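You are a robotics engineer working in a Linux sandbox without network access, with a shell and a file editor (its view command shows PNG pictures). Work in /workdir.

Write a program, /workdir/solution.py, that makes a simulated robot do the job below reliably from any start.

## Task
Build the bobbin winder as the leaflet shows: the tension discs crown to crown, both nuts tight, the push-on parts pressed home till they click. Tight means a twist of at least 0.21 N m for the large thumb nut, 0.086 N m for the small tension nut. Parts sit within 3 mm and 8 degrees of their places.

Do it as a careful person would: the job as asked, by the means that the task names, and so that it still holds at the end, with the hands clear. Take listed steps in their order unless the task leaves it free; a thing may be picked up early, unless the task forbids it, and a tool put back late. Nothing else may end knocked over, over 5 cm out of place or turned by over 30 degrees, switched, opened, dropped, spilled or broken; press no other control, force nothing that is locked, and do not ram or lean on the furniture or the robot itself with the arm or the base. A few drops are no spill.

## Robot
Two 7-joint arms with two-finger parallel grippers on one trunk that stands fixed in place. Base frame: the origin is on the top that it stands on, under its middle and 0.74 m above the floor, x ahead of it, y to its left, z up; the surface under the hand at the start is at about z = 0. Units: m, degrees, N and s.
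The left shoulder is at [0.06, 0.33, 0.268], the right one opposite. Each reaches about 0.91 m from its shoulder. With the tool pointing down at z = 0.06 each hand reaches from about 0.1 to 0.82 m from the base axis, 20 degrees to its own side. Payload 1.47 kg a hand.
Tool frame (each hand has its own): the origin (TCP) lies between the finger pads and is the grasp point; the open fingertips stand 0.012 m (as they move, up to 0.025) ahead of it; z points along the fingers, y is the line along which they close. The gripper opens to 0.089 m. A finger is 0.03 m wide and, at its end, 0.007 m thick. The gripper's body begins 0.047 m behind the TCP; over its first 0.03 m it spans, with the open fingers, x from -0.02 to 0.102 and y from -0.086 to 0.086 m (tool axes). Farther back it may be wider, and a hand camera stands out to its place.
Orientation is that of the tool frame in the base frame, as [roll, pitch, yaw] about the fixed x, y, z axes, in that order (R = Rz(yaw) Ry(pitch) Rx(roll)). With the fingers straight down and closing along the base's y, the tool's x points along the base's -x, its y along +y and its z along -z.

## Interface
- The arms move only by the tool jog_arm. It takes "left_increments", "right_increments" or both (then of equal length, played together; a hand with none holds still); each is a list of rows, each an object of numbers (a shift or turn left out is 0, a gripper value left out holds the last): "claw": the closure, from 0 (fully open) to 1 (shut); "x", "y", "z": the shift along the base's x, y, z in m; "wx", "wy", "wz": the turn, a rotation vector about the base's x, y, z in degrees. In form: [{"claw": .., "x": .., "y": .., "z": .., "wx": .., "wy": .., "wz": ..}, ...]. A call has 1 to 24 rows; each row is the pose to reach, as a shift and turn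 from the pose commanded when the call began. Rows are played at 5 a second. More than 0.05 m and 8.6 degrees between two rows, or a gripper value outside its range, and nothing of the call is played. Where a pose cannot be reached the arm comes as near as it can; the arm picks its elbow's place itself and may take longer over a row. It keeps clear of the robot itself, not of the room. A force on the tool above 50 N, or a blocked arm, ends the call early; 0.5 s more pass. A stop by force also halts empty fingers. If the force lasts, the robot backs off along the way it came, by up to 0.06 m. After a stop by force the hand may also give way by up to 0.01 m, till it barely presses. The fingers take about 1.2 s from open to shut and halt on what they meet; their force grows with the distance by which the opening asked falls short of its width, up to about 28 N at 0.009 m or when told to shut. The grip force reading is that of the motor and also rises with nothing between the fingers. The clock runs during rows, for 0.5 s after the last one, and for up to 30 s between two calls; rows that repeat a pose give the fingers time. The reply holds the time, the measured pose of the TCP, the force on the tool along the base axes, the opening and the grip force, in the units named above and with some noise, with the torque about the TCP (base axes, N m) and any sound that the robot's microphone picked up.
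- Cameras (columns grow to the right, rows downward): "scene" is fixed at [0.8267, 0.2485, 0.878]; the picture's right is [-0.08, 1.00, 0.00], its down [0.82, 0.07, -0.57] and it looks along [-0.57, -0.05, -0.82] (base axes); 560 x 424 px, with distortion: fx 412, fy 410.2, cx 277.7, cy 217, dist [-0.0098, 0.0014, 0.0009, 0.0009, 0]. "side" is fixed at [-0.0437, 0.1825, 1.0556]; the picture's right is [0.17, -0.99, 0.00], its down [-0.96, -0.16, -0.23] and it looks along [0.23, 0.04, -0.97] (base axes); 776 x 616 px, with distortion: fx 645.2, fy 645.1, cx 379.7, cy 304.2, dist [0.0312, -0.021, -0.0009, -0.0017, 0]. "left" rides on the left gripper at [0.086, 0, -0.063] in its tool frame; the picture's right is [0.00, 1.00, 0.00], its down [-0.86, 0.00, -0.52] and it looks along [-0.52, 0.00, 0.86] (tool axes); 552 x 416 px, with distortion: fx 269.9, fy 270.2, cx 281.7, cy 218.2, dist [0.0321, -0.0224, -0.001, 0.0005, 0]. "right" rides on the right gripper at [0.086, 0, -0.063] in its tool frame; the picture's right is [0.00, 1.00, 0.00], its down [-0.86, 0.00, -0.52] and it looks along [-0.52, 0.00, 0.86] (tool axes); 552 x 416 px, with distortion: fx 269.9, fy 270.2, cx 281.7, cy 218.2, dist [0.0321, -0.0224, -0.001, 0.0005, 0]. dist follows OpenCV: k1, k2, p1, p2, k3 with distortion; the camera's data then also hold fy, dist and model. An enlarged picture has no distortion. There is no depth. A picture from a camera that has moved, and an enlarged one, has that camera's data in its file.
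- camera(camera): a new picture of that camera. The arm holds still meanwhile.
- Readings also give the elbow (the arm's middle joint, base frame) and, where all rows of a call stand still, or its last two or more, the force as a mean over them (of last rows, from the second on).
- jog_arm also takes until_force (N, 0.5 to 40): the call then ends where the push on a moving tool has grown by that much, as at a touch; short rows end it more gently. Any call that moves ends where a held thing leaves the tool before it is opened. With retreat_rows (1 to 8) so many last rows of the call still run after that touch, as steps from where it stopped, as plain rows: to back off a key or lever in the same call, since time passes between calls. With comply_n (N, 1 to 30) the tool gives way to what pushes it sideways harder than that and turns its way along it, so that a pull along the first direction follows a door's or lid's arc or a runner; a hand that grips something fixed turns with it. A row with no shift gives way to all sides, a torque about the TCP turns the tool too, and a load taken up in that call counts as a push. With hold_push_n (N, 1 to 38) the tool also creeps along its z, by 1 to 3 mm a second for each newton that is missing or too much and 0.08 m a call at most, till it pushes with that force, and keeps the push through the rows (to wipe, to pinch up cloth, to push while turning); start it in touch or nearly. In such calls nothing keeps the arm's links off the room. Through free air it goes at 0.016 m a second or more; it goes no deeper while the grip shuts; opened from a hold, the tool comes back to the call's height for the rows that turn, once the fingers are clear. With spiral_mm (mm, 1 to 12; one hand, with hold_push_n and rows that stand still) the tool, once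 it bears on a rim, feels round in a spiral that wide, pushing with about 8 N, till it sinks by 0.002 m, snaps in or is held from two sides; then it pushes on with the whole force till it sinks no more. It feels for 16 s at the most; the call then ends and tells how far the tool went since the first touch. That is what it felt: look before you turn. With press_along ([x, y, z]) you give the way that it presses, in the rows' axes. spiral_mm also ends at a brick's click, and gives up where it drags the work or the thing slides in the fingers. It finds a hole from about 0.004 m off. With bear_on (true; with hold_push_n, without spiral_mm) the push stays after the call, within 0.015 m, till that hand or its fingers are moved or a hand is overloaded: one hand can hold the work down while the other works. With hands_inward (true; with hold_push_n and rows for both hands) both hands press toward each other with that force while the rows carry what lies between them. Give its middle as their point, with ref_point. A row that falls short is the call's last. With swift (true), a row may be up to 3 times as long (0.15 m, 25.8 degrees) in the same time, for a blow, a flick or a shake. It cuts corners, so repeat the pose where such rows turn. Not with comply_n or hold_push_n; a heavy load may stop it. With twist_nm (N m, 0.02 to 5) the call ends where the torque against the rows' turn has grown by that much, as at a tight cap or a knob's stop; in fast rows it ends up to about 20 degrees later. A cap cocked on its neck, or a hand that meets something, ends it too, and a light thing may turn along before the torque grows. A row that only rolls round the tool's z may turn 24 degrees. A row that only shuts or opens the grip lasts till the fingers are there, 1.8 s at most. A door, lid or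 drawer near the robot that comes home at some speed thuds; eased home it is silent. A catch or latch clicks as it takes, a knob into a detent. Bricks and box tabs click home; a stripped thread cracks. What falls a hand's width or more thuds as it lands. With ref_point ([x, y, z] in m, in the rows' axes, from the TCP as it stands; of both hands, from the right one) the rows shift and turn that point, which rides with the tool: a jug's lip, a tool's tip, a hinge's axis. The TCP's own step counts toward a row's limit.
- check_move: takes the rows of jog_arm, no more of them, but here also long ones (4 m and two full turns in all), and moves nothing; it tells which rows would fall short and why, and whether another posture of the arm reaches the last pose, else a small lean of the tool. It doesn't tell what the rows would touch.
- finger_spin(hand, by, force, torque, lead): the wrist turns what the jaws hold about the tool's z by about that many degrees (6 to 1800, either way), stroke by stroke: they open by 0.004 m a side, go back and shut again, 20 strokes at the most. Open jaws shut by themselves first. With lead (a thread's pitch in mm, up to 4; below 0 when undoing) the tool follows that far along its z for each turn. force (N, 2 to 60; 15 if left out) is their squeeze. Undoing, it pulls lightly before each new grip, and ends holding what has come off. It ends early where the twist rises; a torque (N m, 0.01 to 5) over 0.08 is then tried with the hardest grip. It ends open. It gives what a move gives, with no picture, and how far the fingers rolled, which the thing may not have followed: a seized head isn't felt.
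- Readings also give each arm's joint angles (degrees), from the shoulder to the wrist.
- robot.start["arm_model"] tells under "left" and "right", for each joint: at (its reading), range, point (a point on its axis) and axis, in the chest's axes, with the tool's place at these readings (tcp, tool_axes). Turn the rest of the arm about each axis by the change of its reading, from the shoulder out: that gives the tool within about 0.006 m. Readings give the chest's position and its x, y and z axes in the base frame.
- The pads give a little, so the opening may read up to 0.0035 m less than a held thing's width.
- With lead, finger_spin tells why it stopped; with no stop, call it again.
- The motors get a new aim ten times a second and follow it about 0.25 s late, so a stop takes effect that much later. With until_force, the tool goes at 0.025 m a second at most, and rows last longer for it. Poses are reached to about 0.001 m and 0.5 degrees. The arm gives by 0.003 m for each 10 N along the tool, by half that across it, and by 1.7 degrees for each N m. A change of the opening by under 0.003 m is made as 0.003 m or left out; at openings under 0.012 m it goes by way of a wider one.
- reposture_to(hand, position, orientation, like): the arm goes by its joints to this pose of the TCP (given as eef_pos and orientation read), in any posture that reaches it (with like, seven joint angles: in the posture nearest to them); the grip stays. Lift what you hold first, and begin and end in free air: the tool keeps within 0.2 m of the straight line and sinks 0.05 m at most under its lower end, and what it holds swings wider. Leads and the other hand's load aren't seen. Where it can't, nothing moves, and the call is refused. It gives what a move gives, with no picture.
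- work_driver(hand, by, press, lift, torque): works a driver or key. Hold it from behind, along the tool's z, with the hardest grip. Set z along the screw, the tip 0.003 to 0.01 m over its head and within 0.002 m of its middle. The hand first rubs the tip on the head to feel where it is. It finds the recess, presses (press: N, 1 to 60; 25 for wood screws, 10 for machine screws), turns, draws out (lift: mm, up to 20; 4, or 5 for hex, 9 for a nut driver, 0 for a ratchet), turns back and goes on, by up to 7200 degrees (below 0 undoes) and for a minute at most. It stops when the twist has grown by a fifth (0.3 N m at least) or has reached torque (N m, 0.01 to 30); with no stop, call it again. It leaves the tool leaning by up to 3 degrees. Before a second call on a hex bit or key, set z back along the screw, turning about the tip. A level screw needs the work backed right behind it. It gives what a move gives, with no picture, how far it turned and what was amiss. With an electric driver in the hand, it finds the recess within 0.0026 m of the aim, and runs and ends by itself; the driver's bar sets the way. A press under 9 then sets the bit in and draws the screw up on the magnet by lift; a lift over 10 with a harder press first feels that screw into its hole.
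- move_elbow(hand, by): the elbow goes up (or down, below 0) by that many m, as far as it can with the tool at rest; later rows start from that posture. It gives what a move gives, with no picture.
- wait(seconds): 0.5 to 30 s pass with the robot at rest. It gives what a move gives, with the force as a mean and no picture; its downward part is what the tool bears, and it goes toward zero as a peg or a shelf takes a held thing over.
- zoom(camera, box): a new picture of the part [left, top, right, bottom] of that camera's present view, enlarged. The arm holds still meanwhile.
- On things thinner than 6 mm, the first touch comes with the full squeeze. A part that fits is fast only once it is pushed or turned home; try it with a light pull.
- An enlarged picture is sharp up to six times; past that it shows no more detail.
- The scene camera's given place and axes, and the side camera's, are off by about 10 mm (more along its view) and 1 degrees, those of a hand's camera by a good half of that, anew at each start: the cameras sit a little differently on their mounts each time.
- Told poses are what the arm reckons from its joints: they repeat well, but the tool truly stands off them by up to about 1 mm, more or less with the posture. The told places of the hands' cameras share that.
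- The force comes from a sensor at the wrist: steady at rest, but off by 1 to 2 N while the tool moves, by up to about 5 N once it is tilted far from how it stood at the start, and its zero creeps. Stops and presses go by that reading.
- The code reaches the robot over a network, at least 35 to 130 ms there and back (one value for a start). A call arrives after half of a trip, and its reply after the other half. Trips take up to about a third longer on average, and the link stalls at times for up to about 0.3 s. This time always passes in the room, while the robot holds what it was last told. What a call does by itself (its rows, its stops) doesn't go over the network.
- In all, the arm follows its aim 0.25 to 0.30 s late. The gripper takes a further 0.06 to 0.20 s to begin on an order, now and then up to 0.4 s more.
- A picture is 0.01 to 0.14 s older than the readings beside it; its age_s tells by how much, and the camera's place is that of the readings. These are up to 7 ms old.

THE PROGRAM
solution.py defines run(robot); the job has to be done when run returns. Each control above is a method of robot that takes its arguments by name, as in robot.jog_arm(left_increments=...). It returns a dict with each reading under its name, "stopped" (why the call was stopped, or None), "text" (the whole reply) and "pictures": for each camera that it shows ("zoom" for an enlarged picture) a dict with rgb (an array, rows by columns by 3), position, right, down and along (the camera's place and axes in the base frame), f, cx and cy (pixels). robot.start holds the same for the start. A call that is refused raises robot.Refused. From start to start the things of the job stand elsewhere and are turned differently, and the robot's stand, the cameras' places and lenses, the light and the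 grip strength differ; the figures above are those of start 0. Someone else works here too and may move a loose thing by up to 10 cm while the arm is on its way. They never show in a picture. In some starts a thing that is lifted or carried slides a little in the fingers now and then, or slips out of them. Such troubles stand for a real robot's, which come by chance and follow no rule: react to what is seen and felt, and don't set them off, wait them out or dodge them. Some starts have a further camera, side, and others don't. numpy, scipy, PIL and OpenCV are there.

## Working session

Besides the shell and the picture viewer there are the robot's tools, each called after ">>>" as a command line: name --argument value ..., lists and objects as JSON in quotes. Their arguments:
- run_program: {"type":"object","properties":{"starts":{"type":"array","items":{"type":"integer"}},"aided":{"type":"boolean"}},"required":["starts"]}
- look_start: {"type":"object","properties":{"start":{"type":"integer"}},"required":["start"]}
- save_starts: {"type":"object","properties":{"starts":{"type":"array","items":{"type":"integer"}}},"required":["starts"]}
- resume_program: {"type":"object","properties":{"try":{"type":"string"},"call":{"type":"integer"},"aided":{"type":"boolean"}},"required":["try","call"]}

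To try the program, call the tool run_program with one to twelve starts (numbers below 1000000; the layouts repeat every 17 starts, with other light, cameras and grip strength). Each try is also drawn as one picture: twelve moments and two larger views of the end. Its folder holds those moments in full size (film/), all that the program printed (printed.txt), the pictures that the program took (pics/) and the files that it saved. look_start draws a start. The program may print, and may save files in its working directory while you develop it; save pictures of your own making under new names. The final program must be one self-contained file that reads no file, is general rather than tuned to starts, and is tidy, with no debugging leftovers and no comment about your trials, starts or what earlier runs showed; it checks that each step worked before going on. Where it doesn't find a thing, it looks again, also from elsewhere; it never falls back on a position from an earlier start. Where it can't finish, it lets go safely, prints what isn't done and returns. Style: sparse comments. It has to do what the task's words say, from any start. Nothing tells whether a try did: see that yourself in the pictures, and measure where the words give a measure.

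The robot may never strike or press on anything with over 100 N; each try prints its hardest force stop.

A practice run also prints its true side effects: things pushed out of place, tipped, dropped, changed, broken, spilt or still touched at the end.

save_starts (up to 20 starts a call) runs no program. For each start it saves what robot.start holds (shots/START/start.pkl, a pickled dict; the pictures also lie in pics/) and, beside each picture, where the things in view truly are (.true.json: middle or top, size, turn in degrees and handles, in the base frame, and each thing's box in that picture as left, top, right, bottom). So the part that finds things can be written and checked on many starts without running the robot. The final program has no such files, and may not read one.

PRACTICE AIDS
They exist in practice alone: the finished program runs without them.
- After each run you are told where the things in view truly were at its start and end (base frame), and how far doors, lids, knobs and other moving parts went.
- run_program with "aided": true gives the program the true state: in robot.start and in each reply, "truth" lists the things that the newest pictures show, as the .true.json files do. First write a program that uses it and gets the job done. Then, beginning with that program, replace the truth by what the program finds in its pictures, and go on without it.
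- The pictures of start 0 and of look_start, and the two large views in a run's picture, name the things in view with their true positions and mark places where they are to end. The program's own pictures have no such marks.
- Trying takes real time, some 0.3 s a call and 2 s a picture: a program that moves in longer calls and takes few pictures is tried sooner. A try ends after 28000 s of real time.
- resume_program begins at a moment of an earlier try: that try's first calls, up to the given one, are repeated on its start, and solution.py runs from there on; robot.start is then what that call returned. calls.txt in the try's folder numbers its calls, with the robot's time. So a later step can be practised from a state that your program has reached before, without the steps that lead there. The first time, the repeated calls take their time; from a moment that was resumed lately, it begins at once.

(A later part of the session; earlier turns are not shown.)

View /workdir/runs/024_start17/film.png

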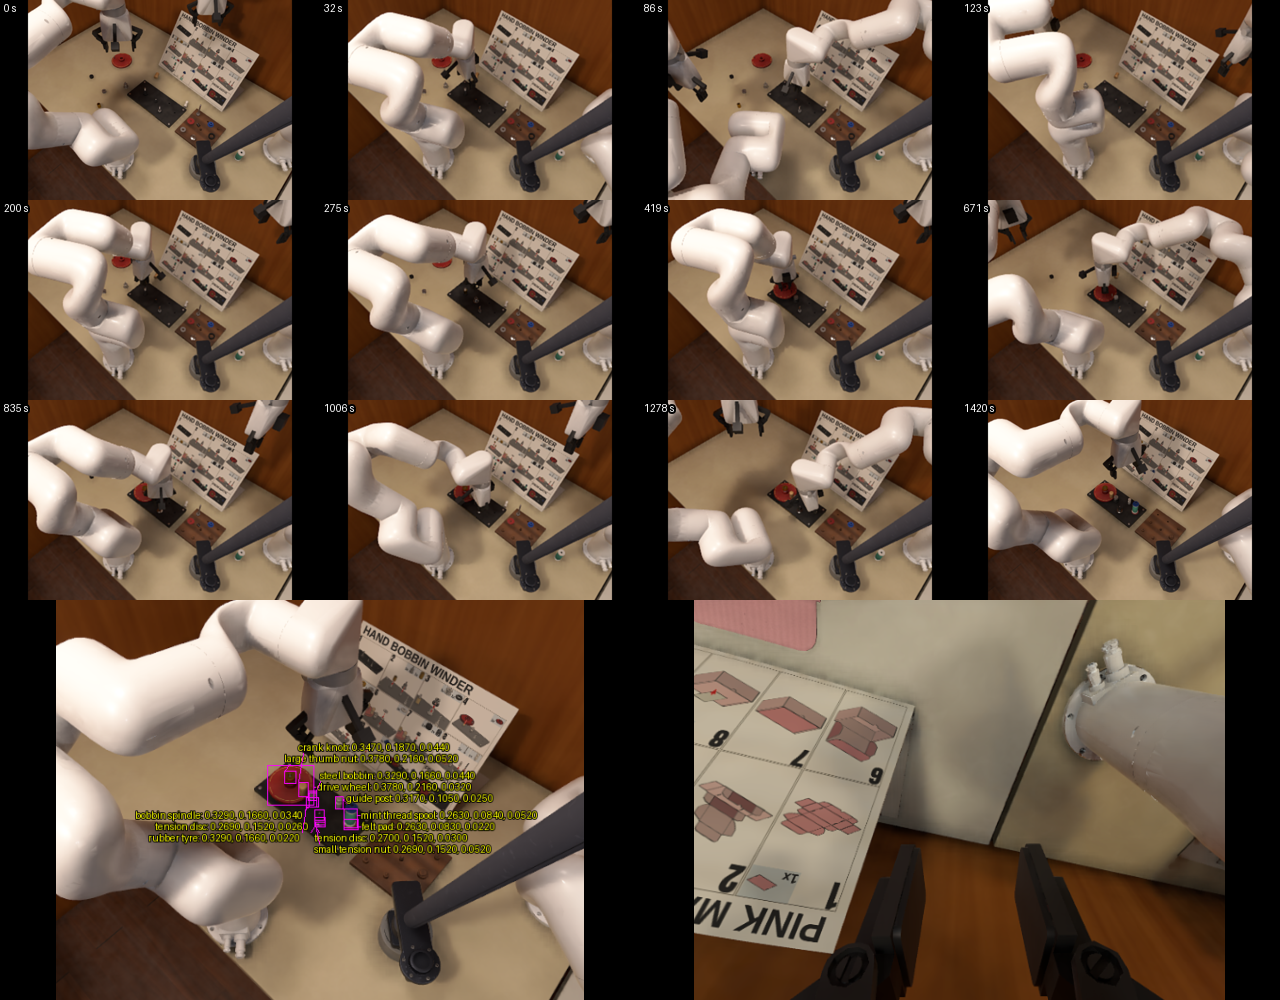

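```bash
cd /workdir; cat dev/sec.sh; dev/sec.sh 24 22 spring 230 | grep -vE "ease h|jog_arm|wait sec|check_move" | cut -c1-260 | head -150
```

```text
#!/bin/bash
# sec.sh run start part [width]
awk -v p="===== $3" 'index($0,"===== ")==1{on=(index($0,p)==1)} on' /workdir/runs/$(printf %03d $1)_start$2/log.txt | grep -v '^left_\|^right_\|^chest\|^t:\|^truth' | sed 's/left_increments://;s/right_increments://;s/jog_arm/jog/;s/  */ /g' | cut -c1-${4:-210}
===== spring 1001.0 181.096034516
 [1009.1] reposture_to hand:left like:[59, -30, 1, 161, 1, 49, -46] -> [198.1 82.3 133.6] w33.1 F [ 0. -0.1 0.7] dq 0.0 | 
 [1011.2] reposture_to hand:left like:[81, 1, 0, 132, 0, 46, -100] -> [ 125.4 -101.5 133.2] w33.1 F [-0.1 -0.4 0.8] dq 6.0 | 
 [1012.1] reposture_to hand:left like:[81, 4, 0, 134, 0, 42, -100] -> [ 125.6 -100.9 108.3] w33.1 F [-0.1 -0.2 0.9] dq 6.0 | 
 [1013.4] jog 2r:claw=0.73 -> [ 125.6 -100.7 108.3] w23.2 F [-0.2 -0.2 0.8] | 
 view 140 left at [ 116. -101. 19.] 37.620000000000005
 seen [ 116. -101. 19.] [('spring', 59, np.float64(0.75), 0, [115.4, -99.3, 19.1])]
PICK spring left cost 6.0 lean 0 off [-0.61 1.44 -0. ] [ 0. -0. 0.] grip [ 9. 0. 28.23]
 [1015.8] jog 2r:x=-0.61 y=1.44 z=-48.80 wx=0.00 wy=-0.00 -> [124.2 -99.5 60.2] w23.2 F [ 0. -0.2 0.7] | 
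 [1017.4] jog 5r:z=-16.20 until_force:4 -> [124.3 -99.7 43.5] w23.2 F [-0.1 -0.3 0.9] | 
 [1018.7] jog 3r:z=-3.00 until_force:3 -> [124.6 -99.5 40.6] w23.2 F [-0.2 0.1 0.8] | 
 [1020.5] jog 3r:claw=1.00 -> [124.6 -99.4 40.5] w12.9 F [-0.3 -0.2 0.8] | 
 view 141 left at [115. -99. 19.] 36.2
GRIP spring rest [ 0.39 -0.17 0.01 -0. -0.08 -0.01] 0.64
 [1022.8] jog 2r:z=6.00 -> [124.3 -99.5 46.7] w12.9 F [ 0. -0.1 0.7] | 
 [1023.8] jog 2r:z=62.00 -> [124.1 -98.8 108.1] w12.9 F [ 0. -0.3 0.6] | 
 [1025.2] reposture_to hand:left like:[59, -25, 0, 162, 0, 44, -124] -> [168.6 -44.8 117.6] w0.0 F [ 4.5 1.9 -0.4] dq 20.0 stopped (left hand): the held thing left the tool; the commanded pose is now the measured | 
PRINT MISHAP 1025.2 the spring slipped out of the fingers
 [1026.9] jog 2r:claw=0.73 -> [162.3 -49.4 118.9] w23.9 F [-0.1 0.1 0.8] | 
 [1030.2] reposture_to hand:right like:[15, -36, 0, 117, 0, 99, 0] -> [ 320.5 -260. 420.3] w88.5 F [0.4 0.6 0.7] dq 0.0 | 
 [1034.4] reposture_to hand:left like:[67, -13, 0, 126, 0, 66, 67] -> [218. -45.4 253.1] w23.9 F [ 0. -0.3 0.8] dq 5.0 | 
 [1036.6] jog 2r:claw=0.00 -> [218.1 -45.1 252.9] w88.5 F [-0.1 -0.3 0.7] | 
 view 142 left at [159. -45. 8.] 300
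 view 143 left at [60. -4. 8.] 80
 seen [60. -4. 8.] []
 view 144 left at [ 64. -51. 20.] 80
 seen [ 64. -51. 20.] []
 view 145 left at [122. -90. 20.] 80
 seen [122. -90. 20.] [('spring', 32, np.float64(0.56), 90, [112.9, -90.5, 18.3]), ('small nut', 18, np.float64(0.45), 90, [112.9, -90.1, 22.4])]
 view 146 left at [220. 61. 20.] 80
 seen [220. 61. 20.] []
 view 147 left at [212. -90. 20.] 80
 seen [212. -90. 20.] []
 view 148 left at [ 105. -166. 20.] 80
 seen [ 105. -166. 20.] [('stopper', 124, np.float64(0.83), 0, [127.9, -144.4, 16.7])]
 view 149 left at [-31. 137. 8.] 80
 seen [-31. 137. 8.] [('small nut', 39, np.float64(0.79), 90, [-57.3, 150.5, 10.4])]
 view 150 left at [101. -15. 20.] 80
 seen [101. -15. 20.] []
 view 151 left at [ 27. -92. 20.] 80
 seen [ 27. -92. 20.] []
 view 152 left at [ 66. -134. 20.] 80
 seen [ 66. -134. 20.] []
 view 153 left at [ 37. -41. 20.] 80
 seen [ 37. -41. 20.] []
 view 154 left at [ 204. -122. 8.] 80
 seen [ 204. -122. 8.] [('spool pin', 36, np.float64(0.47), 95, [177.4, -134.7, 7.7])]
 view 155 left at [103. 14. 20.] 80
 seen [103. 14. 20.] []
 view 156 left at [ 18. -64. 20.] 80
 seen [ 18. -64. 20.] []
 view 157 left at [ 105. -192. 20.] 80
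 seen [ 105. -192. 20.] []
 [1055.9] reposture_to hand:right like:[30, -22, 0, 114, 0, 88, 0] -> [ 371.8 -150.5 379.8] w88.5 F [0. 0. 0.5] dq 0.0 | 
 [1059.0] reposture_to hand:left like:[55, 9, 40, 130, -38, 57, -49] -> [109.4 -91.1 109.8] w88.5 F [-1.7 0.7 0.6] dq 4.0 | 
 [1061.1] jog 2r:claw=0.73 -> [109.3 -90.9 110.2] w23.6 F [-1.7 0.3 0.6] | 
 view 158 left at [113. -91. 18.] 37.620000000000005
 seen [113. -91. 18.] [('spring', 23, np.float64(0.49), 90, [110.8, -90.5, 18.3])]
PICK spring left cost 23.6 lean 26 off [-2.13 0.17 0. ] [ 0. -0. -4.92] grip [ 0.91 0. 25.87]
 [1075.2] reposture_to hand:left like:[60, 12, 40, 129, -47, 63, -43] -> [104.4 -91.5 109.6] w23.6 F [-2.4 1.2 0.6] dq 3.0 | 
 [1076.5] jog 2r:claw=0.73 -> [104.5 -91.3 109.8] w23.6 F [-2.3 1.1 0.7] | 
 view 159 left at [111. -91. 18.] 37.620000000000005
 seen [111. -91. 18.] [('spring', 39, np.float64(0.62), 90, [109.1, -90.4, 18.3])]
PICK spring left cost 21.9 lean 35 off [-1.75 0.24 -0. ] [ 0. -0. -4.13] grip [ 2.63 -0. 27.06]
 [1094.3] reposture_to hand:left like:[0, -56, 0, 142, 0, 94, 0] -> [259.9 330.6 330.6] w23.6 F [ 0.1 -0.5 0.8] dq 0.0 | 
 [1097.4] reposture_to hand:right like:[93, -36, 0, 171, -27, 49, -70] -> [108.3 -90.5 109.6] w88.5 F [ 0.3 -0.2 0.8] dq 1.0 | 
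 [1099.5] jog 2r:claw=0.73 -> [108.3 -90.5 109.6] w23.6 F [ 0.4 -0.1 1.2] | 
 view 160 right at [109. -90. 18.] 37.620000000000005
 seen [109. -90. 18.] [('small nut', 22, np.float64(0.49), 92, [99.0, -93.3, 26.3]), ('spring', 19, np.float64(0.4), 0, [99.9, -92.8, 19.1])]
PRINT MISHAP 1100.6 the spring is not where it was
 [1102.6] jog 2r:claw=0.64 -> [108.3 -90.5 109.6] w31.5 F [ 0.4 -0.1 1. ] | 
 [1104.0] reposture_to hand:right like:[93, -41, 1, 169, -24, 55, -73] -> [108.8 -89.9 135.6] w31.5 F [0.4 0. 0.9] dq 0.0 | 
 [1106.7] reposture_to hand:right like:[72, -36, 0, 145, 0, 71, 27] -> [151. -48.5 252.8] w31.5 F [0.4 0.2 0.2] dq 3.0 | 
 [1108.8] jog 2r:claw=0.00 -> [150.8 -48.6 252.4] w88.9 F [0.3 0.2 0.7] | 
 view 161 right at [109. -90. 8.] 300
 view 162 right at [ 64. -52. 20.] 80
 seen [ 64. -52. 20.] []
 view 163 right at [119. -90. 20.] 80
 seen [119. -90. 20.] [('spring', 23, np.float64(0.49), 90, [113.0, -91.4, 18.3])]
 view 164 right at [101. -15. 20.] 80
 seen [101. -15. 20.] []
 view 165 right at [57. -5. 8.] 80
 seen [57. -5. 8.] []
 view 166 right at [ 101. -166. 20.] 80
 seen [ 101. -166. 20.] []
 view 167 right at [ 26. -91. 20.] 80
 seen [ 26. -91. 20.] []
 view 168 right at [ 66. -128. 20.] 80
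 seen [ 66. -128. 20.] []
 view 169 right at [99. 16. 20.] 80
 seen [99. 16. 20.] []
 view 170 right at [207. -89. 20.] 80
 seen [207. -89. 20.] []
 view 171 right at [ 191. -240. 8.] 80
 seen [ 191. -240. 8.] []
 [1117.1] reposture_to hand:right like:[71, -61, 0, 157, 0, 84, 146] -> [ 124.1 -146.6 252.6] w88.9 F [0.5 0.1 0.6] dq 4.0 | 
 view 172 right at [109. -90. 8.] 300
 view 173 right at [ 129. -146. 20.] 80
 seen [ 129. -146. 20.] []
 view 174 right at [ 55. -10. 8.] 80
 seen [ 55. -10. 8.] []
 view 175 right at [ 178. -101. 20.] 80
 seen [ 178. -101. 20.] []
 view 176 right at [106. -94. 20.] 80
 seen [106. -94. 20.] [('spring', 22, np.float64(0.57), 90, [112.5, -94.7, 18.3])]
 view 177 right at [ 100. -174. 20.] 80
 seen [ 100. -174. 20.] [('spool pin', 33, np.float64(0.51), 97, [121.0, -195.4, 22.9])]
 view 178 right at [204. -45. 20.] 80
 seen [204. -45. 20.] [('spring', 18, np.float64(0.46), 91, [205.8, -38.2, 6.5])]
 seen [188. -46. 8.] []
 view 179 right at [ 61. -54. 20.] 80
 seen [ 61. -54. 20.] []
 view 180 right at [145. -53. 20.] 80
 seen [145. -53. 20.] []
 view 181 right at [ 22. -97. 20.] 80
 seen [ 22. -97. 20.] []
 view 182 right at [101. -19. 20.] 80
 seen [101. -19. 20.] []
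 view 183 right at [ 62. -135. 20.] 80
 seen [ 62. -135. 20.] []
 view 184 right at [ 100. -203. 20.] 80
 seen [ 100. -203. 20.] []
 view 185 right at [130. -52. 20.] 80
 seen [130. -52. 20.] []
 view 186 right at [205. -96. 20.] 80
 seen [205. -96. 20.] [('spool pin', 103, np.float64(0.75), 0, [176.0, -92.5, 35.1])]
 view 187 right at [ 34. -49. 20.] 80
 seen [ 34. -49. 20.] []
 view 188 right at [ 11. -73. 20.] 80
 seen [ 11. -73. 20.] []
 view 189 right at [ -3. -95. 20.] 80
 seen [ -3. -95. 20.] []
 [1124.5] reposture_to hand:right like:[67, -63, 0, 157, 0, 86, 142] -> [ 132.5 -160.1 252.6] w88.9 F [0.2 0. 0.7] dq 4.0 | 
 view 190 right at [ 117. -103. 8.] 300
 view 191 right at [ 62. -21. 20.] 80
 seen [ 62. -21. 20.] []
 view 192 right at [105. -94. 20.] 80
 seen [105. -94. 20.] [('spring', 43, np.float64(0.69), 90, [112.7, -94.5, 18.3]), ('small nut', 18, np.float64(0.42), 90, [113.0, -91.7, 22.4])]
 view 193 right at [ 100. -174. 20.] 80
 seen [ 100. -174. 20.] [('spool pin', 35, np.float64(0.52), 94, [121.2, -196.0, 21.7])]
 view 194 right at [ 61. -53. 20.] 80
 seen [ 61. -53. 20.] []
 view 195 right at [101. -20. 20.] 80
 seen [101. -20. 20.] []
 view 196 right at [ 100. -203. 20.] 80
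 seen [ 100. -203. 20.] []
 view 197 right at [ 23. -97. 20.] 80
 seen [ 23. -97. 20.] []
 view 198 right at [ 64. -135. 20.] 80
 seen [ 64. -135. 20.] []
```

```bash
cd /workdir; dev/sec.sh 24 22 spring 230 | grep -vE "ease h|jog_arm|wait sec|check_move|\[\]$|view .* 80$" | cut -c1-230 | tail -n +68 | head -110; cat dev/show.py; cd dev; python3 show.py 24 22 3 0.7 142 145 148 149 158 159 160 161 192
```

```text
 [1160.0] reposture_to hand:left like:[87, 1, 0, 138, -18, 41, -85] -> [115.5 -92.3 110. ] w23.6 F [-0.5 -0.4 0.6] dq 7.0 | 
 [1161.1] jog 2r:claw=0.73 -> [115.8 -92. 109.8] w23.6 F [-0.7 0. 0.7] | 
 view 201 left at [111. -92. 19.] 37.620000000000005
 seen [111. -92. 19.] [('spring', 29, np.float64(0.53), 0, [99.2, -90.1, 27.1])]
PICK spring left cost 7.9 lean 12 off [-11.83 1.48 8. ] [-0. -0. 0.] grip [10.87 -0. 28.04]
 [1165.7] reposture_to hand:right like:[86, -32, -40, 113, -20, 93, 20] -> [ 372.5 -150.2 379.9] w23.2 F [0.2 0.3 1. ] dq 4.0 | 
 [1167.7] reposture_to hand:left like:[85, 1, 0, 136, 0, 43, -25] -> [ 98.8 -90.3 116.4] w23.6 F [ 0.2 -0.5 0.8] dq 8.0 | 
 [1168.8] jog 2r:claw=0.73 -> [ 98.8 -90.1 116.2] w23.6 F [ 0.2 -0.4 1. ] | 
 view 202 left at [ 99. -90. 27.] 37.620000000000005
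 seen [ 99. -90. 27.] [('spring', 44, np.float64(0.69), 90, [112.1, -91.2, 18.3])]
PICK spring left cost 6.8 lean 0 off [ 14.79 -1.02 -10.7 ] [-3.1 57.21 0. ] grip [-0. 0. 28.23]
 [1186.7] reposture_to hand:left like:[52, -73, -28, 139, -29, 109, -42] -> [252.8 382. 330.3] w23.6 F [ 0.3 -0.6 0.9] dq 3.0 | 
 [1189.1] reposture_to hand:right like:[108, -39, 0, 165, -36, 69, -57] -> [105.6 -91.7 164.4] w23.2 F [ 0.7 -0.2 1.1] dq 2.0 | 
 [1190.2] reposture_to hand:right like:[106, -30, 0, 169, -41, 58, -49] -> [105.7 -91.3 109.8] w23.2 F [ 0.7 -0.1 0.8] dq 4.0 | 
 [1191.3] jog 2r:claw=0.73 -> [105.7 -91.2 109.9] w23.2 F [ 1.1 -0.2 1.1] | 
 view 203 right at [112. -91. 18.] 37.620000000000005
 seen [112. -91. 18.] [('small nut', 19, np.float64(0.45), 90, [90.6, -94.5, 26.5]), ('spring', 19, np.float64(0.52), 93, [106.3, -93.6, 22.1])]
PRINT MISHAP 1192.4 the spring is not where it was
 [1194.2] jog 2r:claw=0.65 -> [105.7 -91.2 109.8] w31.2 F [ 1.2 -0.2 1. ] | 
 [1195.9] reposture_to hand:right like:[105, -43, 4, 162, -32, 74, -62] -> [105.5 -91.2 199.5] w31.2 F [ 0.6 -0.1 0.6] dq 0.0 | 
 [1198.7] reposture_to hand:right like:[69, -38, 0, 146, 0, 72, 39] -> [162.9 -61.9 252.7] w31.2 F [ 0. -0.5 0.4] dq 2.0 | 
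 [1200.5] jog 2r:claw=0.00 -> [163.2 -61.7 252.8] w88.9 F [ 0.2 -0.1 0.5] | 
 view 204 right at [112. -91. 8.] 300
 seen [119. -90. 20.] [('spring', 32, np.float64(0.58), 90, [112.8, -91.7, 18.3])]
 seen [ 173. -133. 8.] [('spool pin', 16, np.float64(0.42), 95, [194.9, -114.4, 7.7])]
 [1219.9] reposture_to hand:right like:[109, -43, 0, 167, -37, 68, -61] -> [106.6 -91.9 164.9] w88.9 F [ 1.1 -0.2 1.1] dq 3.0 | 
 [1221.0] reposture_to hand:right like:[106, -33, 0, 171, -43, 56, -52] -> [106.9 -92.5 110.3] w88.9 F [ 0.7 -0.3 1.4] dq 2.0 | 
 [1223.2] jog 2r:claw=0.73 -> [107. -92.6 110.2] w23.9 F [ 0.5 -0.2 1.3] | 
 view 216 right at [113. -92. 18.] 37.620000000000005
 seen [113. -92. 18.] [('spring', 27, np.float64(0.52), 90, [107.8, -91.9, 18.3])]
PICK spring right cost 18.8 lean 35 off [-5.01 0.05 0. ] [-0. 0. -6.77] grip [ 2.63 -0. 27.06]
 [1232.5] reposture_to hand:right like:[105, -38, 2, 170, -39, 61, -58] -> [107.3 -92.5 135.3] w23.9 F [ 0.9 -0.3 1. ] dq 2.0 | 
 [1235.1] reposture_to hand:right like:[53, -20, 0, 156, 29, 70, 36] -> [114.2 -91.2 134.8] w23.9 F [-0.2 0.1 0.5] dq 1.0 | 
 [1236.0] reposture_to hand:right like:[54, -16, 0, 157, 30, 66, 34] -> [114. -91.8 109.2] w23.9 F [-0.6 0.3 0.3] dq 1.0 | 
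 [1237.2] jog 2r:claw=0.73 -> [114.2 -91.6 109.6] w23.9 F [-0.5 0.4 0.4] | 
 view 217 right at [108. -92. 18.] 37.620000000000005
 seen [108. -92. 18.] [('spring', 21, np.float64(0.57), 90, [127.3, -85.7, 22.3]), ('spool pin', 17, np.float64(0.47), 96, [144.1, -94.7, 23.4])]
PICK spring right cost 20.1 lean 35 off [17.75 4.24 3.96] [ -0. 0.11 -57.16] grip [ 2.63 0. 27.06]
 [1255.6] reposture_to hand:right like:[80, -10, 0, 147, -7, 68, -11] -> [127.4 -83.1 111.6] w23.9 F [-0.7 0.4 -0.4] dq 3.0 | 
 [1256.7] jog 2r:claw=0.73 -> [127.5 -83.5 111.6] w23.9 F [-1. 0.2 -0.8] | 
 view 218 right at [127. -86. 22.] 37.620000000000005
 seen [127. -86. 22.] [('spring', 27, np.float64(0.63), 90, [113.1, -89.8, 18.3])]
PICK spring right cost 16.0 lean 26 off [-15.95 -6.05 -3.97] [ 0. -0.11 57.19] grip [ 0.91 0. 23.18]
 [1270.2] reposture_to hand:right like:[77, -13, 3, 146, -6, 72, -12] -> [127.2 -84.1 134.5] w23.9 F [-0.8 0.1 -0.5] dq 0.0 | 
 [1272.2] reposture_to hand:right like:[94, -41, 0, 169, -25, 55, -73] -> [112.1 -89.5 135. ] w23.9 F [0.3 0.2 1. ] dq 1.0 | 
 [1273.2] reposture_to hand:right like:[92, -36, 0, 171, -27, 49, -71] -> [112.7 -89.9 109.7] w23.9 F [ 0.5 -0.5 0.8] dq 1.0 | 
 [1274.3] jog 2r:claw=0.73 -> [112.6 -89.8 110. ] w23.9 F [ 0.5 -0.7 0.8] | 
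 view 219 right at [113. -90. 18.] 37.620000000000005
 seen [113. -90. 18.] [('spring', 32, np.float64(0.56), 0, [110.8, -92.1, 19.1]), ('small nut', 27, np.float64(0.5), 91, [100.0, -93.0, 26.5])]
PICK spring right cost 24.0 lean 20 off [-0.37 -2.28 2.7 ] [-1.38 57.28 -0. ] grip [ 0.54 -0. 24.54]
PRINT MISHAP 1275.4 the spring could not be measured
 [1277.3] jog 2r:claw=0.64 -> [112.6 -89.8 110. ] w31.9 F [ 0.5 -0.3 1.2] | 
 [1285.7] reposture_to hand:right like:[30, -36, 0, 117, 0, 99, 0] -> [ 294.2 -195. 419.9] w31.9 F [0.2 0. 0.5] dq 1.0 | 
 [1288.0] reposture_to hand:left like:[87, 1, 0, 137, -18, 41, -85] -> [115.2 -92.5 109.8] w23.6 F [-0.4 0.2 0.8] dq 2.0 | 
 [1289.2] jog 2r:claw=0.73 -> [115.3 -92.5 109.8] w23.6 F [-0.3 0. 1. ] | 
 view 220 left at [111. -92. 19.] 37.620000000000005
 seen [111. -92. 19.] [('spring', 25, np.float64(0.5), 0, [107.5, -91.1, 19.1])]
PICK spring left cost 8.0 lean 12 off [-3.29 1.03 -0. ] [0. 0. 0.] grip [10.87 0. 28.04]
 [1297.9] reposture_to hand:left like:[88, 3, 0, 135, -17, 46, -69] -> [111.9 -90.2 109.8] w23.6 F [-0.3 -0.5 0.9] dq 2.0 | 
 [1299.1] jog 2r:claw=0.73 -> [112. -90.3 109.9] w23.6 F [-0.4 -0.2 0.9] | 
 view 221 left at [108. -91. 19.] 37.620000000000005
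 seen [108. -91. 19.] [('spring', 39, np.float64(0.61), 0, [110.7, -90.5, 19.1])]
PICK spring left cost 11.7 lean 12 off [ 3.16 0.63 -0. ] [-0. 0. 0.] grip [10.87 0. 28.04]
 [1307.3] reposture_to hand:left like:[87, 2, 0, 137, -18, 42, -81] -> [115.6 -90.3 109.5] w23.6 F [-0.5 -0.2 0.8] dq 3.0 | 
 [1308.6] jog 2r:claw=0.73 -> [115.6 -90.3 109.5] w23.6 F [-0.5 -0.1 0.8] | 
 view 222 left at [111. -90. 19.] 37.620000000000005
 seen [111. -90. 19.] [('spring', 36, np.float64(0.59), 0, [110.8, -91.2, 19.1]), ('small nut', 16, np.float64(0.44), 90, [102.7, -91.3, 22.4])]
PICK spring left cost 8.9 lean 12 off [ 0.16 -0.74 0. ] [ 0. 0. -0.] grip [10.87 0. 28.04]
 [1311.1] jog 2r:x=0.16 y=-0.74 z=-47.78 wx=0.00 wy=0.00 -> [115.6 -91.5 62.3] w23.6 F [-0.4 -0.1 1.1] | 
 [1312.7] jog 5r:z=-17.22 until_force:4 -> [115.4 -91.3 45.2] w23.6 F [-0.5 -0.1 1.1] | 
 [1313.9] jog 3r:z=-3.00 until_force:3 -> [115.6 -91.6 41.6] w23.6 F [-0.5 -0.1 1.2] | 
 [1315.5] jog 3r:claw=1.00 -> [115.6 -91.6 41.6] w0.0 F [-0.4 -0.1 1.1] | 
PRINT MISHAP 1315.5 the fingers missed the spring
 [1317.0] jog 2r:claw=0.73 -> [115.6 -91.6 41.5] w23.9 F [-0.4 0.1 1.1] | 
 [1318.0] jog 2r:z=68.00 -> [115.9 -91.2 110.3] w23.9 F [-0.3 -0.2 1.1] | 
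 [1320.9] reposture_to hand:right like:[86, -32, -40, 113, -20, 93, 20] -> [ 372.2 -149.6 380.4] w31.9 F [0.2 0.2 0.9] dq 5.0 | 
 [1324.3] reposture_to hand:left like:[77, -2, 0, 116, 0, 67, 47] -> [ 161.7 -120.3 252.8] w23.9 F [ 0.4 -0.5 1.2] dq 1.0 | 
 [1326.3] jog 2r:claw=0.00 -> [ 161.7 -120.4 252.7] w88.9 F [ 0.5 -0.4 1.3] | 
 view 223 left at [111. -91. 8.] 300
 seen [ 147. -100. 20.] [('spool pin', 101, np.float64(0.7), 0, [176.4, -91.8, 35.1]), ('spring', 36, np.float64(0.57), 0, [146.8, -101.1, 19.1])]
 seen [209. -93. 20.] [('guide post', 17, np.float64(0.4), 180, [182.6, -98.4, 30.6])]
 seen [ 162. -145. 8.] [('spool pin', 26, np.float64(0.42), 95, [144.4, -169.3, 7.7])]
 [1336.3] reposture_to hand:left like:[80, -20, 0, 133, 0, 67, 155] -> [126.4 -34.6 252.9] w88.9 F [ 0.4 -0.8 1.2] dq 4.0 | 
 view 238 left at [111. -91. 8.] 300
 seen [149. -96. 20.] [('spring', 23, np.float64(0.47), 0, [141.3, -96.8, 19.1])]
 seen [201. -29. 20.] [('spring', 16, np.float64(0.44), 90, [205.1, -31.1, 18.3])]
 seen [-113. -225. 8.] [('small nut', 29, np.float64(0.55), 90, [-122.1, -234.5, 10.4]), ('spool pin', 20, np.float64(0.43), 95, [-143.8, -262.9, 7.7]), ('spring', 12, np.float64(0.44), 90, [-121.3, -231.9, 6.3])]
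 seen [100. -12. 20.] [('spool pin', 24, np.float64(0.45), 92, [120.8, 10.4, 23.8])]
 seen [204. -86. 20.] [('spool pin', 83, np.float64(0.67), 0, [176.3, -91.2, 35.1])]
 seen [ -5. -85. 20.] [('guide post', 18, np.float64(0.41), 88, [-35.5, -99.4, 22.3])]
 [1344.5] reposture_to hand:left like:[79, -17, 0, 131, 0, 67, 154] -> [132.4 -46.6 252.9] w88.9 F [ 0.3 -0.4 1.1] dq 4.0 | 
 view 259 left at [ 117. -103. 8.] 300
 seen [149. -96. 20.] [('spring', 24, np.float64(0.48), 0, [141.4, -97.5, 19.1])]
 seen [-107. -237. 8.] [('small nut', 31, np.float64(0.57), 90, [-115.7, -246.3, 10.4]), ('spring', 13, np.float64(0.45), 90, [-114.9, -243.7, 6.3])]
 seen [ 99. -12. 20.] [('spool pin', 21, np.float64(0.44), 94, [121.0, 9.8, 23.8])]
 seen [205. -87. 20.] [('spool pin', 81, np.float64(0.66), 0, [176.3, -91.1, 35.1])]
 seen [ -4. -85. 20.] [('guide post', 20, np.float64(0.42), 88, [-35.5, -100.1, 21.7])]
 [1352.4] reposture_to hand:left like:[64, -52, 0, 153, 0, 79, 139] -> [160.4 123.6 253.1] w88.9 F [ 0.5 -0.6 0.9] dq 2.0 | 
 view 274 left at [145. 66. 8.] 300
 seen [205. -83. 20.] [('spool pin', 62, np.float64(0.54), 99, [180.9, -61.2, 5.5])]
 seen [151. -92. 20.] [('spring', 40, np.float64(0.71), 90, [142.8, -97.9, 18.3])]
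 [1372.3] reposture_to hand:left like:[15, -56, 0, 142, 0, 94, 90] -> [253.3 278.1 330.5] w88.9 F [ 0.6 -0.7 0.9] dq 2.0 | 
 [1374.6] reposture_to hand:right like:[91, -30, -26, 150, -45, 79, 68] -> [ 295.5 -143.9 199.6] w31.9 F [ 0.2 0.2 -0.4] dq 5.0 | 
 [1376.7] reposture_to hand:right like:[109, -31, 1, 163, -42, 75, 135] -> [132.3 -97.1 164.3] w31.9 F [ 1.3 -0.3 -0.1] dq 4.0 | 
 [1377.7] reposture_to hand:right like:[107, -21, 0, 165, -46, 65, 143] -> [132.7 -96.3 109.3] w31.9 F [ 0.7 -0.1 1.1] dq 6.0 | 
 [1379.0] jog 2r:claw=0.73 -> [132.4 -97.3 109.2] w23.9 F [ 1.2 -0.1 0.7] | 
 view 282 right at [143. -98. 18.] 37.620000000000005
 seen [143. -98. 18.] [('spring', 54, np.float64(0.82), 90, [142.5, -100.4, 18.3]), ('spool pin', 38, np.float64(0.45), 0, [138.3, -97.5, 35.1])]
PICK spring right cost 14.3 lean 45 off [-0.34 -2.72 -0. ] [ 0. -0. 5.48] grip [-3.64 -0. 28.68]
 [1395.2] reposture_to hand:right like:[109, -25, 0, 169, -49, 64, 141] -> [ 131.9 -100.2 108.9] w23.9 F [ 0.9 -0.4 1.1] dq 5.0 | 
from rv import *
# show.py run start cols scale idx...
o=loadrun2(sys.argv[1],sys.argv[2]); ids=[int(a) for a in sys.argv[5:]]
sheet([np.asarray(o['views'][i]['pic']['rgb']) for i in ids],int(sys.argv[3]),'/workdir/v/a.png',float(sys.argv[4]),[f"{i} {o['views'][i]['tag']} {o['views'][i]['fn']}" for i in ids])
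```

View /workdir/v/a.png

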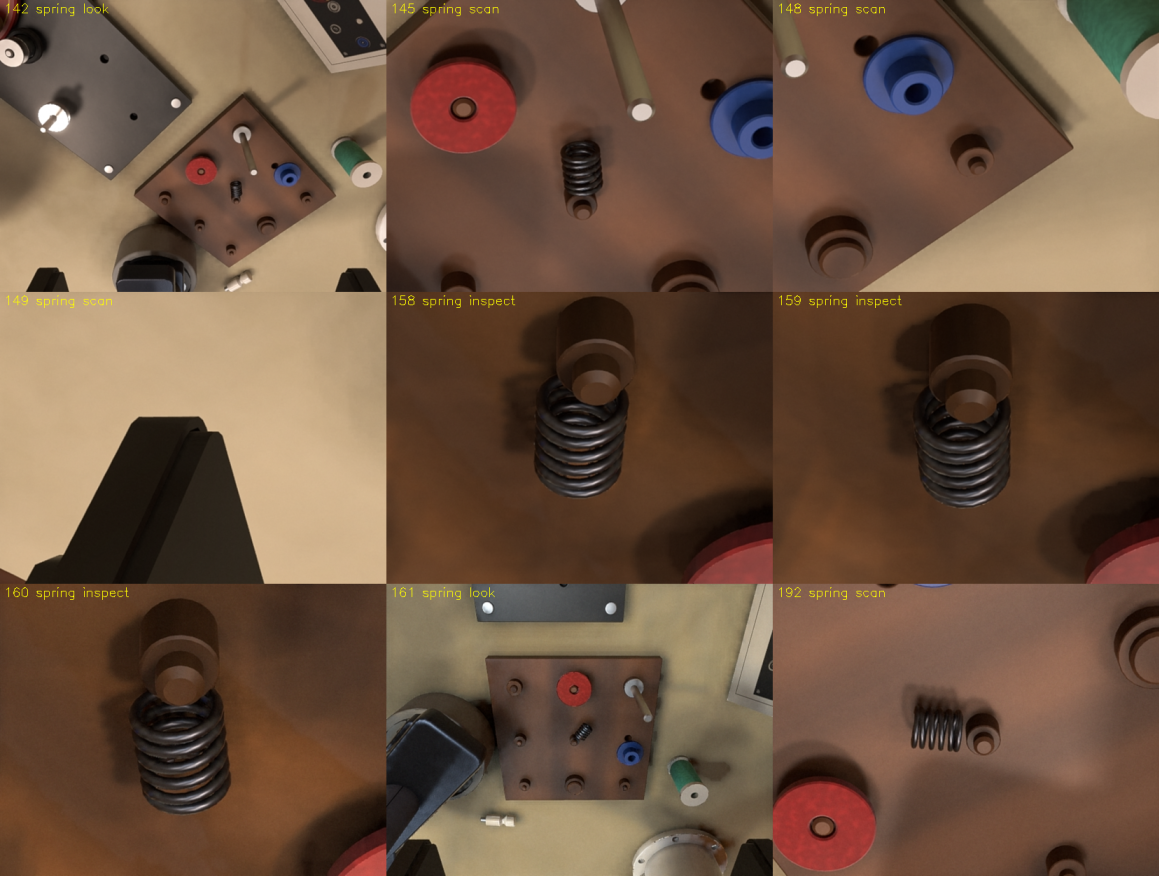

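```bash
cd /workdir; cat dev/resume0.py dev/x_e3.py; for r in 020 021 022; do echo "== $r"; cat runs/${r}_start4/printed.txt | cut -c1-200 | head -70; done
```

```text
def restore0(robot, run, start, index):
    o = pickle.load(open(f'/workdir/runs/{run:03d}_start{start}/out.pkl', 'rb'))
    now = dict(robot.start); robot.start.update({**o['start'], **{k: v for k, v in now.items() if k != 'pictures'}})
    job = Job(robot); e = o['views'][index]
    for k, v in o['state'].items():
        if k == 'things': job.things = {n: [Block(*b) for b in bl] for n, bl in v.items()}
        elif k == 'hands':
            for h in job.hands: h.mount, h.plate = v[h.side]
        else: setattr(job, k, v)
    job.built = dict(e['built']); job.sightings = [{n: Guess(60, 0.8, p)} for n, p in e['loose'].items()]
    hand = job.busy = job.hands[e['side'] == 'right']
    if e['held']: job.take(hand, e['held'], e['grip'])
    job.sort_out()
    return job, hand
def tr(name):
    for t in TR['last'].get('truth', []):
        if name in t['name']: log('   TRUTH', t['name'], t['centre'], t['tilt'], t['yaw'], t['foot_top_z'])


def run(robot):
    job, hand = restore0(robot, 11, 7, 69)
    data = TR['extra'] = []
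    try:
        for hand in job.hands:
            job.set_jaws(hand, 0)
            for tilt, (u, v) in ((0, (100, -30)), (0, (-110, 0)), (-55, (100, 35))):
                poses = [moved(downward(yaw, tilt), apply(hand.plate, (u, v, 0))) for yaw in YAWS]
                poses = [moved(p, (hand.plate[2, 3] + 1.5 - apply(p, finger_spheres(0)[:, :3])[:, 2].min()) * Z) for p in poses]
                o = job.reach(job.options(hand, poses, 0, 60, near=('plate',), held=('unseen',)))
                if o is None: continue
                job.jog(hand, moved(o.pose, 2 * Z), dwell=2); rest, rest_m = hand.force, hand.torque
                for k in range(14):
                    t = moved(o.pose, -2 * k * Z)
                    if k > 5: t = moved(t, job.random.normal(0, 1.2, 3) * [1, 1, 0])
                    rows = job.rows(hand, t); job.call('jog_arm', **{hand.side + '_increments': rows * 2}); hand.aim = t
                    data.append((hand.side, hand.joints, hand.pose, t, hand.force - rest, hand.torque - rest_m))
                    if hand.force[2] - rest[2] > 30: break
                job.jog(hand, o.hover)
    finally:
        dump(job)
== 020
rest [0.1154, 0.2191, 0.1072] [0.5, -4.5, -1.7] [0.01, 0.01, 0.03] | left [-0.5, -0.2, 0.1]
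(0, -0.004, 0) [0.1154, 0.2167, 0.1073] [-0.1, -0.6, -3.1] [0.11, 0.01, 0.01] | left [-0.3, -0.3, 0.1]
(0, -0.004, 0) [0.1157, 0.2128, 0.1074] [0.3, -0.4, -2.9] [0.07, 0.06, -0.01] | left [-0.6, -0.2, 0.1]
(0, 0.008, 0) [0.1153, 0.2188, 0.1068] [-0.1, -4.5, -2.0] [-0.09, -0.07, 0.05] | left [-0.5, -0.1, 0.2]
(0, 0.002, 0) [0.1154, 0.2189, 0.107] [0.2, -8.6, -0.8] [-0.07, -0.01, 0.1] | left [-0.6, -0.2, 0.0]
(0, -0.002, 0) [0.1155, 0.2188, 0.1068] [-0.1, -7.1, -0.7] [0.01, 0.02, 0.1] | left [-0.7, -0.2, 0.0]
(0, 0, 0.03) [0.1152, 0.2205, 0.1377] [0.1, -0.2, -2.8] [0.03, 0.03, 0.0] | left [-0.6, -0.2, 0.1]
(0, 0, 0.03) [0.1154, 0.2206, 0.1673] [-0.6, -0.3, -3.3] [0.05, -0.07, 0.0] | left [-0.8, -0.2, 0.0]
(0, 0, 0.03) [0.1156, 0.2205, 0.1974] [-0.6, -0.1, -3.5] [0.03, -0.08, 0.0] | left [-0.7, 0.0, 0.0]
(0, 0, 0.03) [0.1154, 0.2204, 0.2275] [-0.7, 0.1, -3.1] [0.0, -0.09, 0.0] | left [-0.7, -0.2, 0.1]
== 021
probe 115 107 True [0.115, 0.2187, 0.1066] [0.0, -1.2, -2.9] [0.08, 0.0, 0.01] | left [80.5, -50.5, -31.5]
probe 115 115 True [0.1147, 0.2185, 0.116] [0.1, -0.9, -2.7] [0.06, -0.03, -0.01] | left [80.5, -50.5, -31.5]
probe 115 123 True [0.1152, 0.2201, 0.1234] [0.1, -0.3, -3.2] [0.05, 0.03, 0.0] | left [80.5, -50.5, -31.5]
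probe 115 131 False [0.115, 0.2272, 0.1312] [0.0, -0.1, -3.2] [0.02, 0.01, 0.0] | left [80.5, -50.5, -31.5]
probe 115 150 False [0.1155, 0.2253, 0.1499] [-0.1, -0.8, -3.3] [0.12, -0.01, 0.0] | left [80.5, -50.5, -31.5]
probe 100 107 True [0.0995, 0.214, 0.1077] [-0.1, -0.6, -3.2] [0.04, -0.01, -0.01] | left [80.5, -50.5, -31.5]
probe 85 107 False [0.085, 0.2128, 0.1069] [0.1, -1.4, -2.8] [0.09, -0.03, -0.01] | left [80.5, -50.5, -31.5]
probe 70 107 False [0.0708, 0.2102, 0.1064] [0.1, -0.3, -3.2] [0.05, 0.02, 0.0] | left [80.5, -50.5, -31.5]
probe 100 107 True [0.0997, 0.214, 0.1065] [0.1, -0.3, -3.0] [0.02, 0.02, 0.0] | left [80.5, -50.5, -31.5]
probe 130 107 True [0.1303, 0.2246, 0.107] [-0.3, -0.8, -3.0] [0.05, -0.04, 0.01] | left [80.5, -50.5, -31.5]
probe 115 107 True [0.1151, 0.2188, 0.1066] [-0.3, -1.4, -3.3] [0.05, -0.07, 0.0] | left [66.1, -73.1, -24.6]
probe 100 107 True [0.1002, 0.2143, 0.1079] [0.3, -1.4, -2.4] [0.07, 0.05, 0.0] | left [66.1, -73.1, -24.6]
probe 85 107 True [0.0849, 0.2128, 0.107] [-0.1, -0.7, -3.2] [-0.03, 0.01, 0.0] | left [66.1, -73.1, -24.6]
probe 70 107 False [0.0705, 0.2103, 0.1065] [-0.3, -0.2, -3.1] [0.03, -0.03, -0.01] | left [66.1, -73.1, -24.6]
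probe 100 107 True [0.1004, 0.2143, 0.108] [0.0, -1.0, -2.7] [0.05, 0.03, 0.0] | left [66.1, -73.1, -24.6]
probe 130 107 True [0.1301, 0.2245, 0.1071] [0.3, -0.9, -3.1] [0.08, 0.0, -0.01] | left [66.1, -73.1, -24.6]
== 022
-28 70 True [0.1777, 0.2679, 0.1065] 78.1 [0.5, -0.8, -3.4]
-28 50 True [0.1775, 0.2679, 0.086] 77.9 [0.7, -0.1, -3.4]
-28 40 True [0.177, 0.2679, 0.0763] 77.5 [0.5, -0.5, -3.3]
-28 32 True [0.1765, 0.2679, 0.0674] 77.0 [0.2, -0.5, -3.4]
-28 26 True [0.1752, 0.2683, 0.0616] 75.7 [0.1, -0.3, -3.3]
-28 20 False [0.1741, 0.2694, 0.0561] 74.2 [0.0, -0.4, -3.2]
-28 14 False [0.1741, 0.2704, 0.0505] 73.7 [0.4, 0.1, -1.8]
0 14 False [0.1928, 0.3299, 0.0497] 77.8 [0.1, -0.3, -3.3]
0 20 False [0.1925, 0.3306, 0.0564] 77.5 [0.0, -0.3, -3.0]
0 30 True [0.1944, 0.3297, 0.0669] 79.4 [0.7, 0.1, -3.4]
0 50 True [0.1942, 0.3302, 0.0869] 79.2 [0.3, 0.1, -3.2]
0 70 True [0.1942, 0.3307, 0.107] 79.2 [0.8, 0.0, -3.1]
-15 70 True [0.1885, 0.2953, 0.1064] 78.1 [1.2, 0.1, -3.5]
-28 70 True [0.1767, 0.2688, 0.1063] 76.8 [0.7, -0.6, -3.6]
-40 70 True [0.1595, 0.2473, 0.1067] 74.4 [0.9, -1.3, -3.7]
-50 70 False [0.1418, 0.2319, 0.1062] 72.7 [-0.3, -0.5, -3.2]
```

```bash
cd /workdir; cat runs/022_start4/log.txt | grep -v "jog_arm\|wait" | cut -c1-220 | head -120; sed -n 325,340p runs/018_start4/calls.txt | cut -c1-200
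```

```text
325 375.8 s jog_arm
326 376.9 s wait
327 376.9 s zoom
328 378.1 s jog_arm
329 379.3 s jog_arm
330 381.7 s reposture_to
331 384.8 s reposture_to
332 384.9 s check_move
333 386.0 s wait
334 386.1 s zoom
335 386.9 s zoom
336 387.0 s zoom
337 388.1 s jog_arm
338 389.2 s jog_arm
339 390.3 s jog_arm
340 391.3 s jog_armcat: runs/022_start4/log.txt: No such file or directory
```

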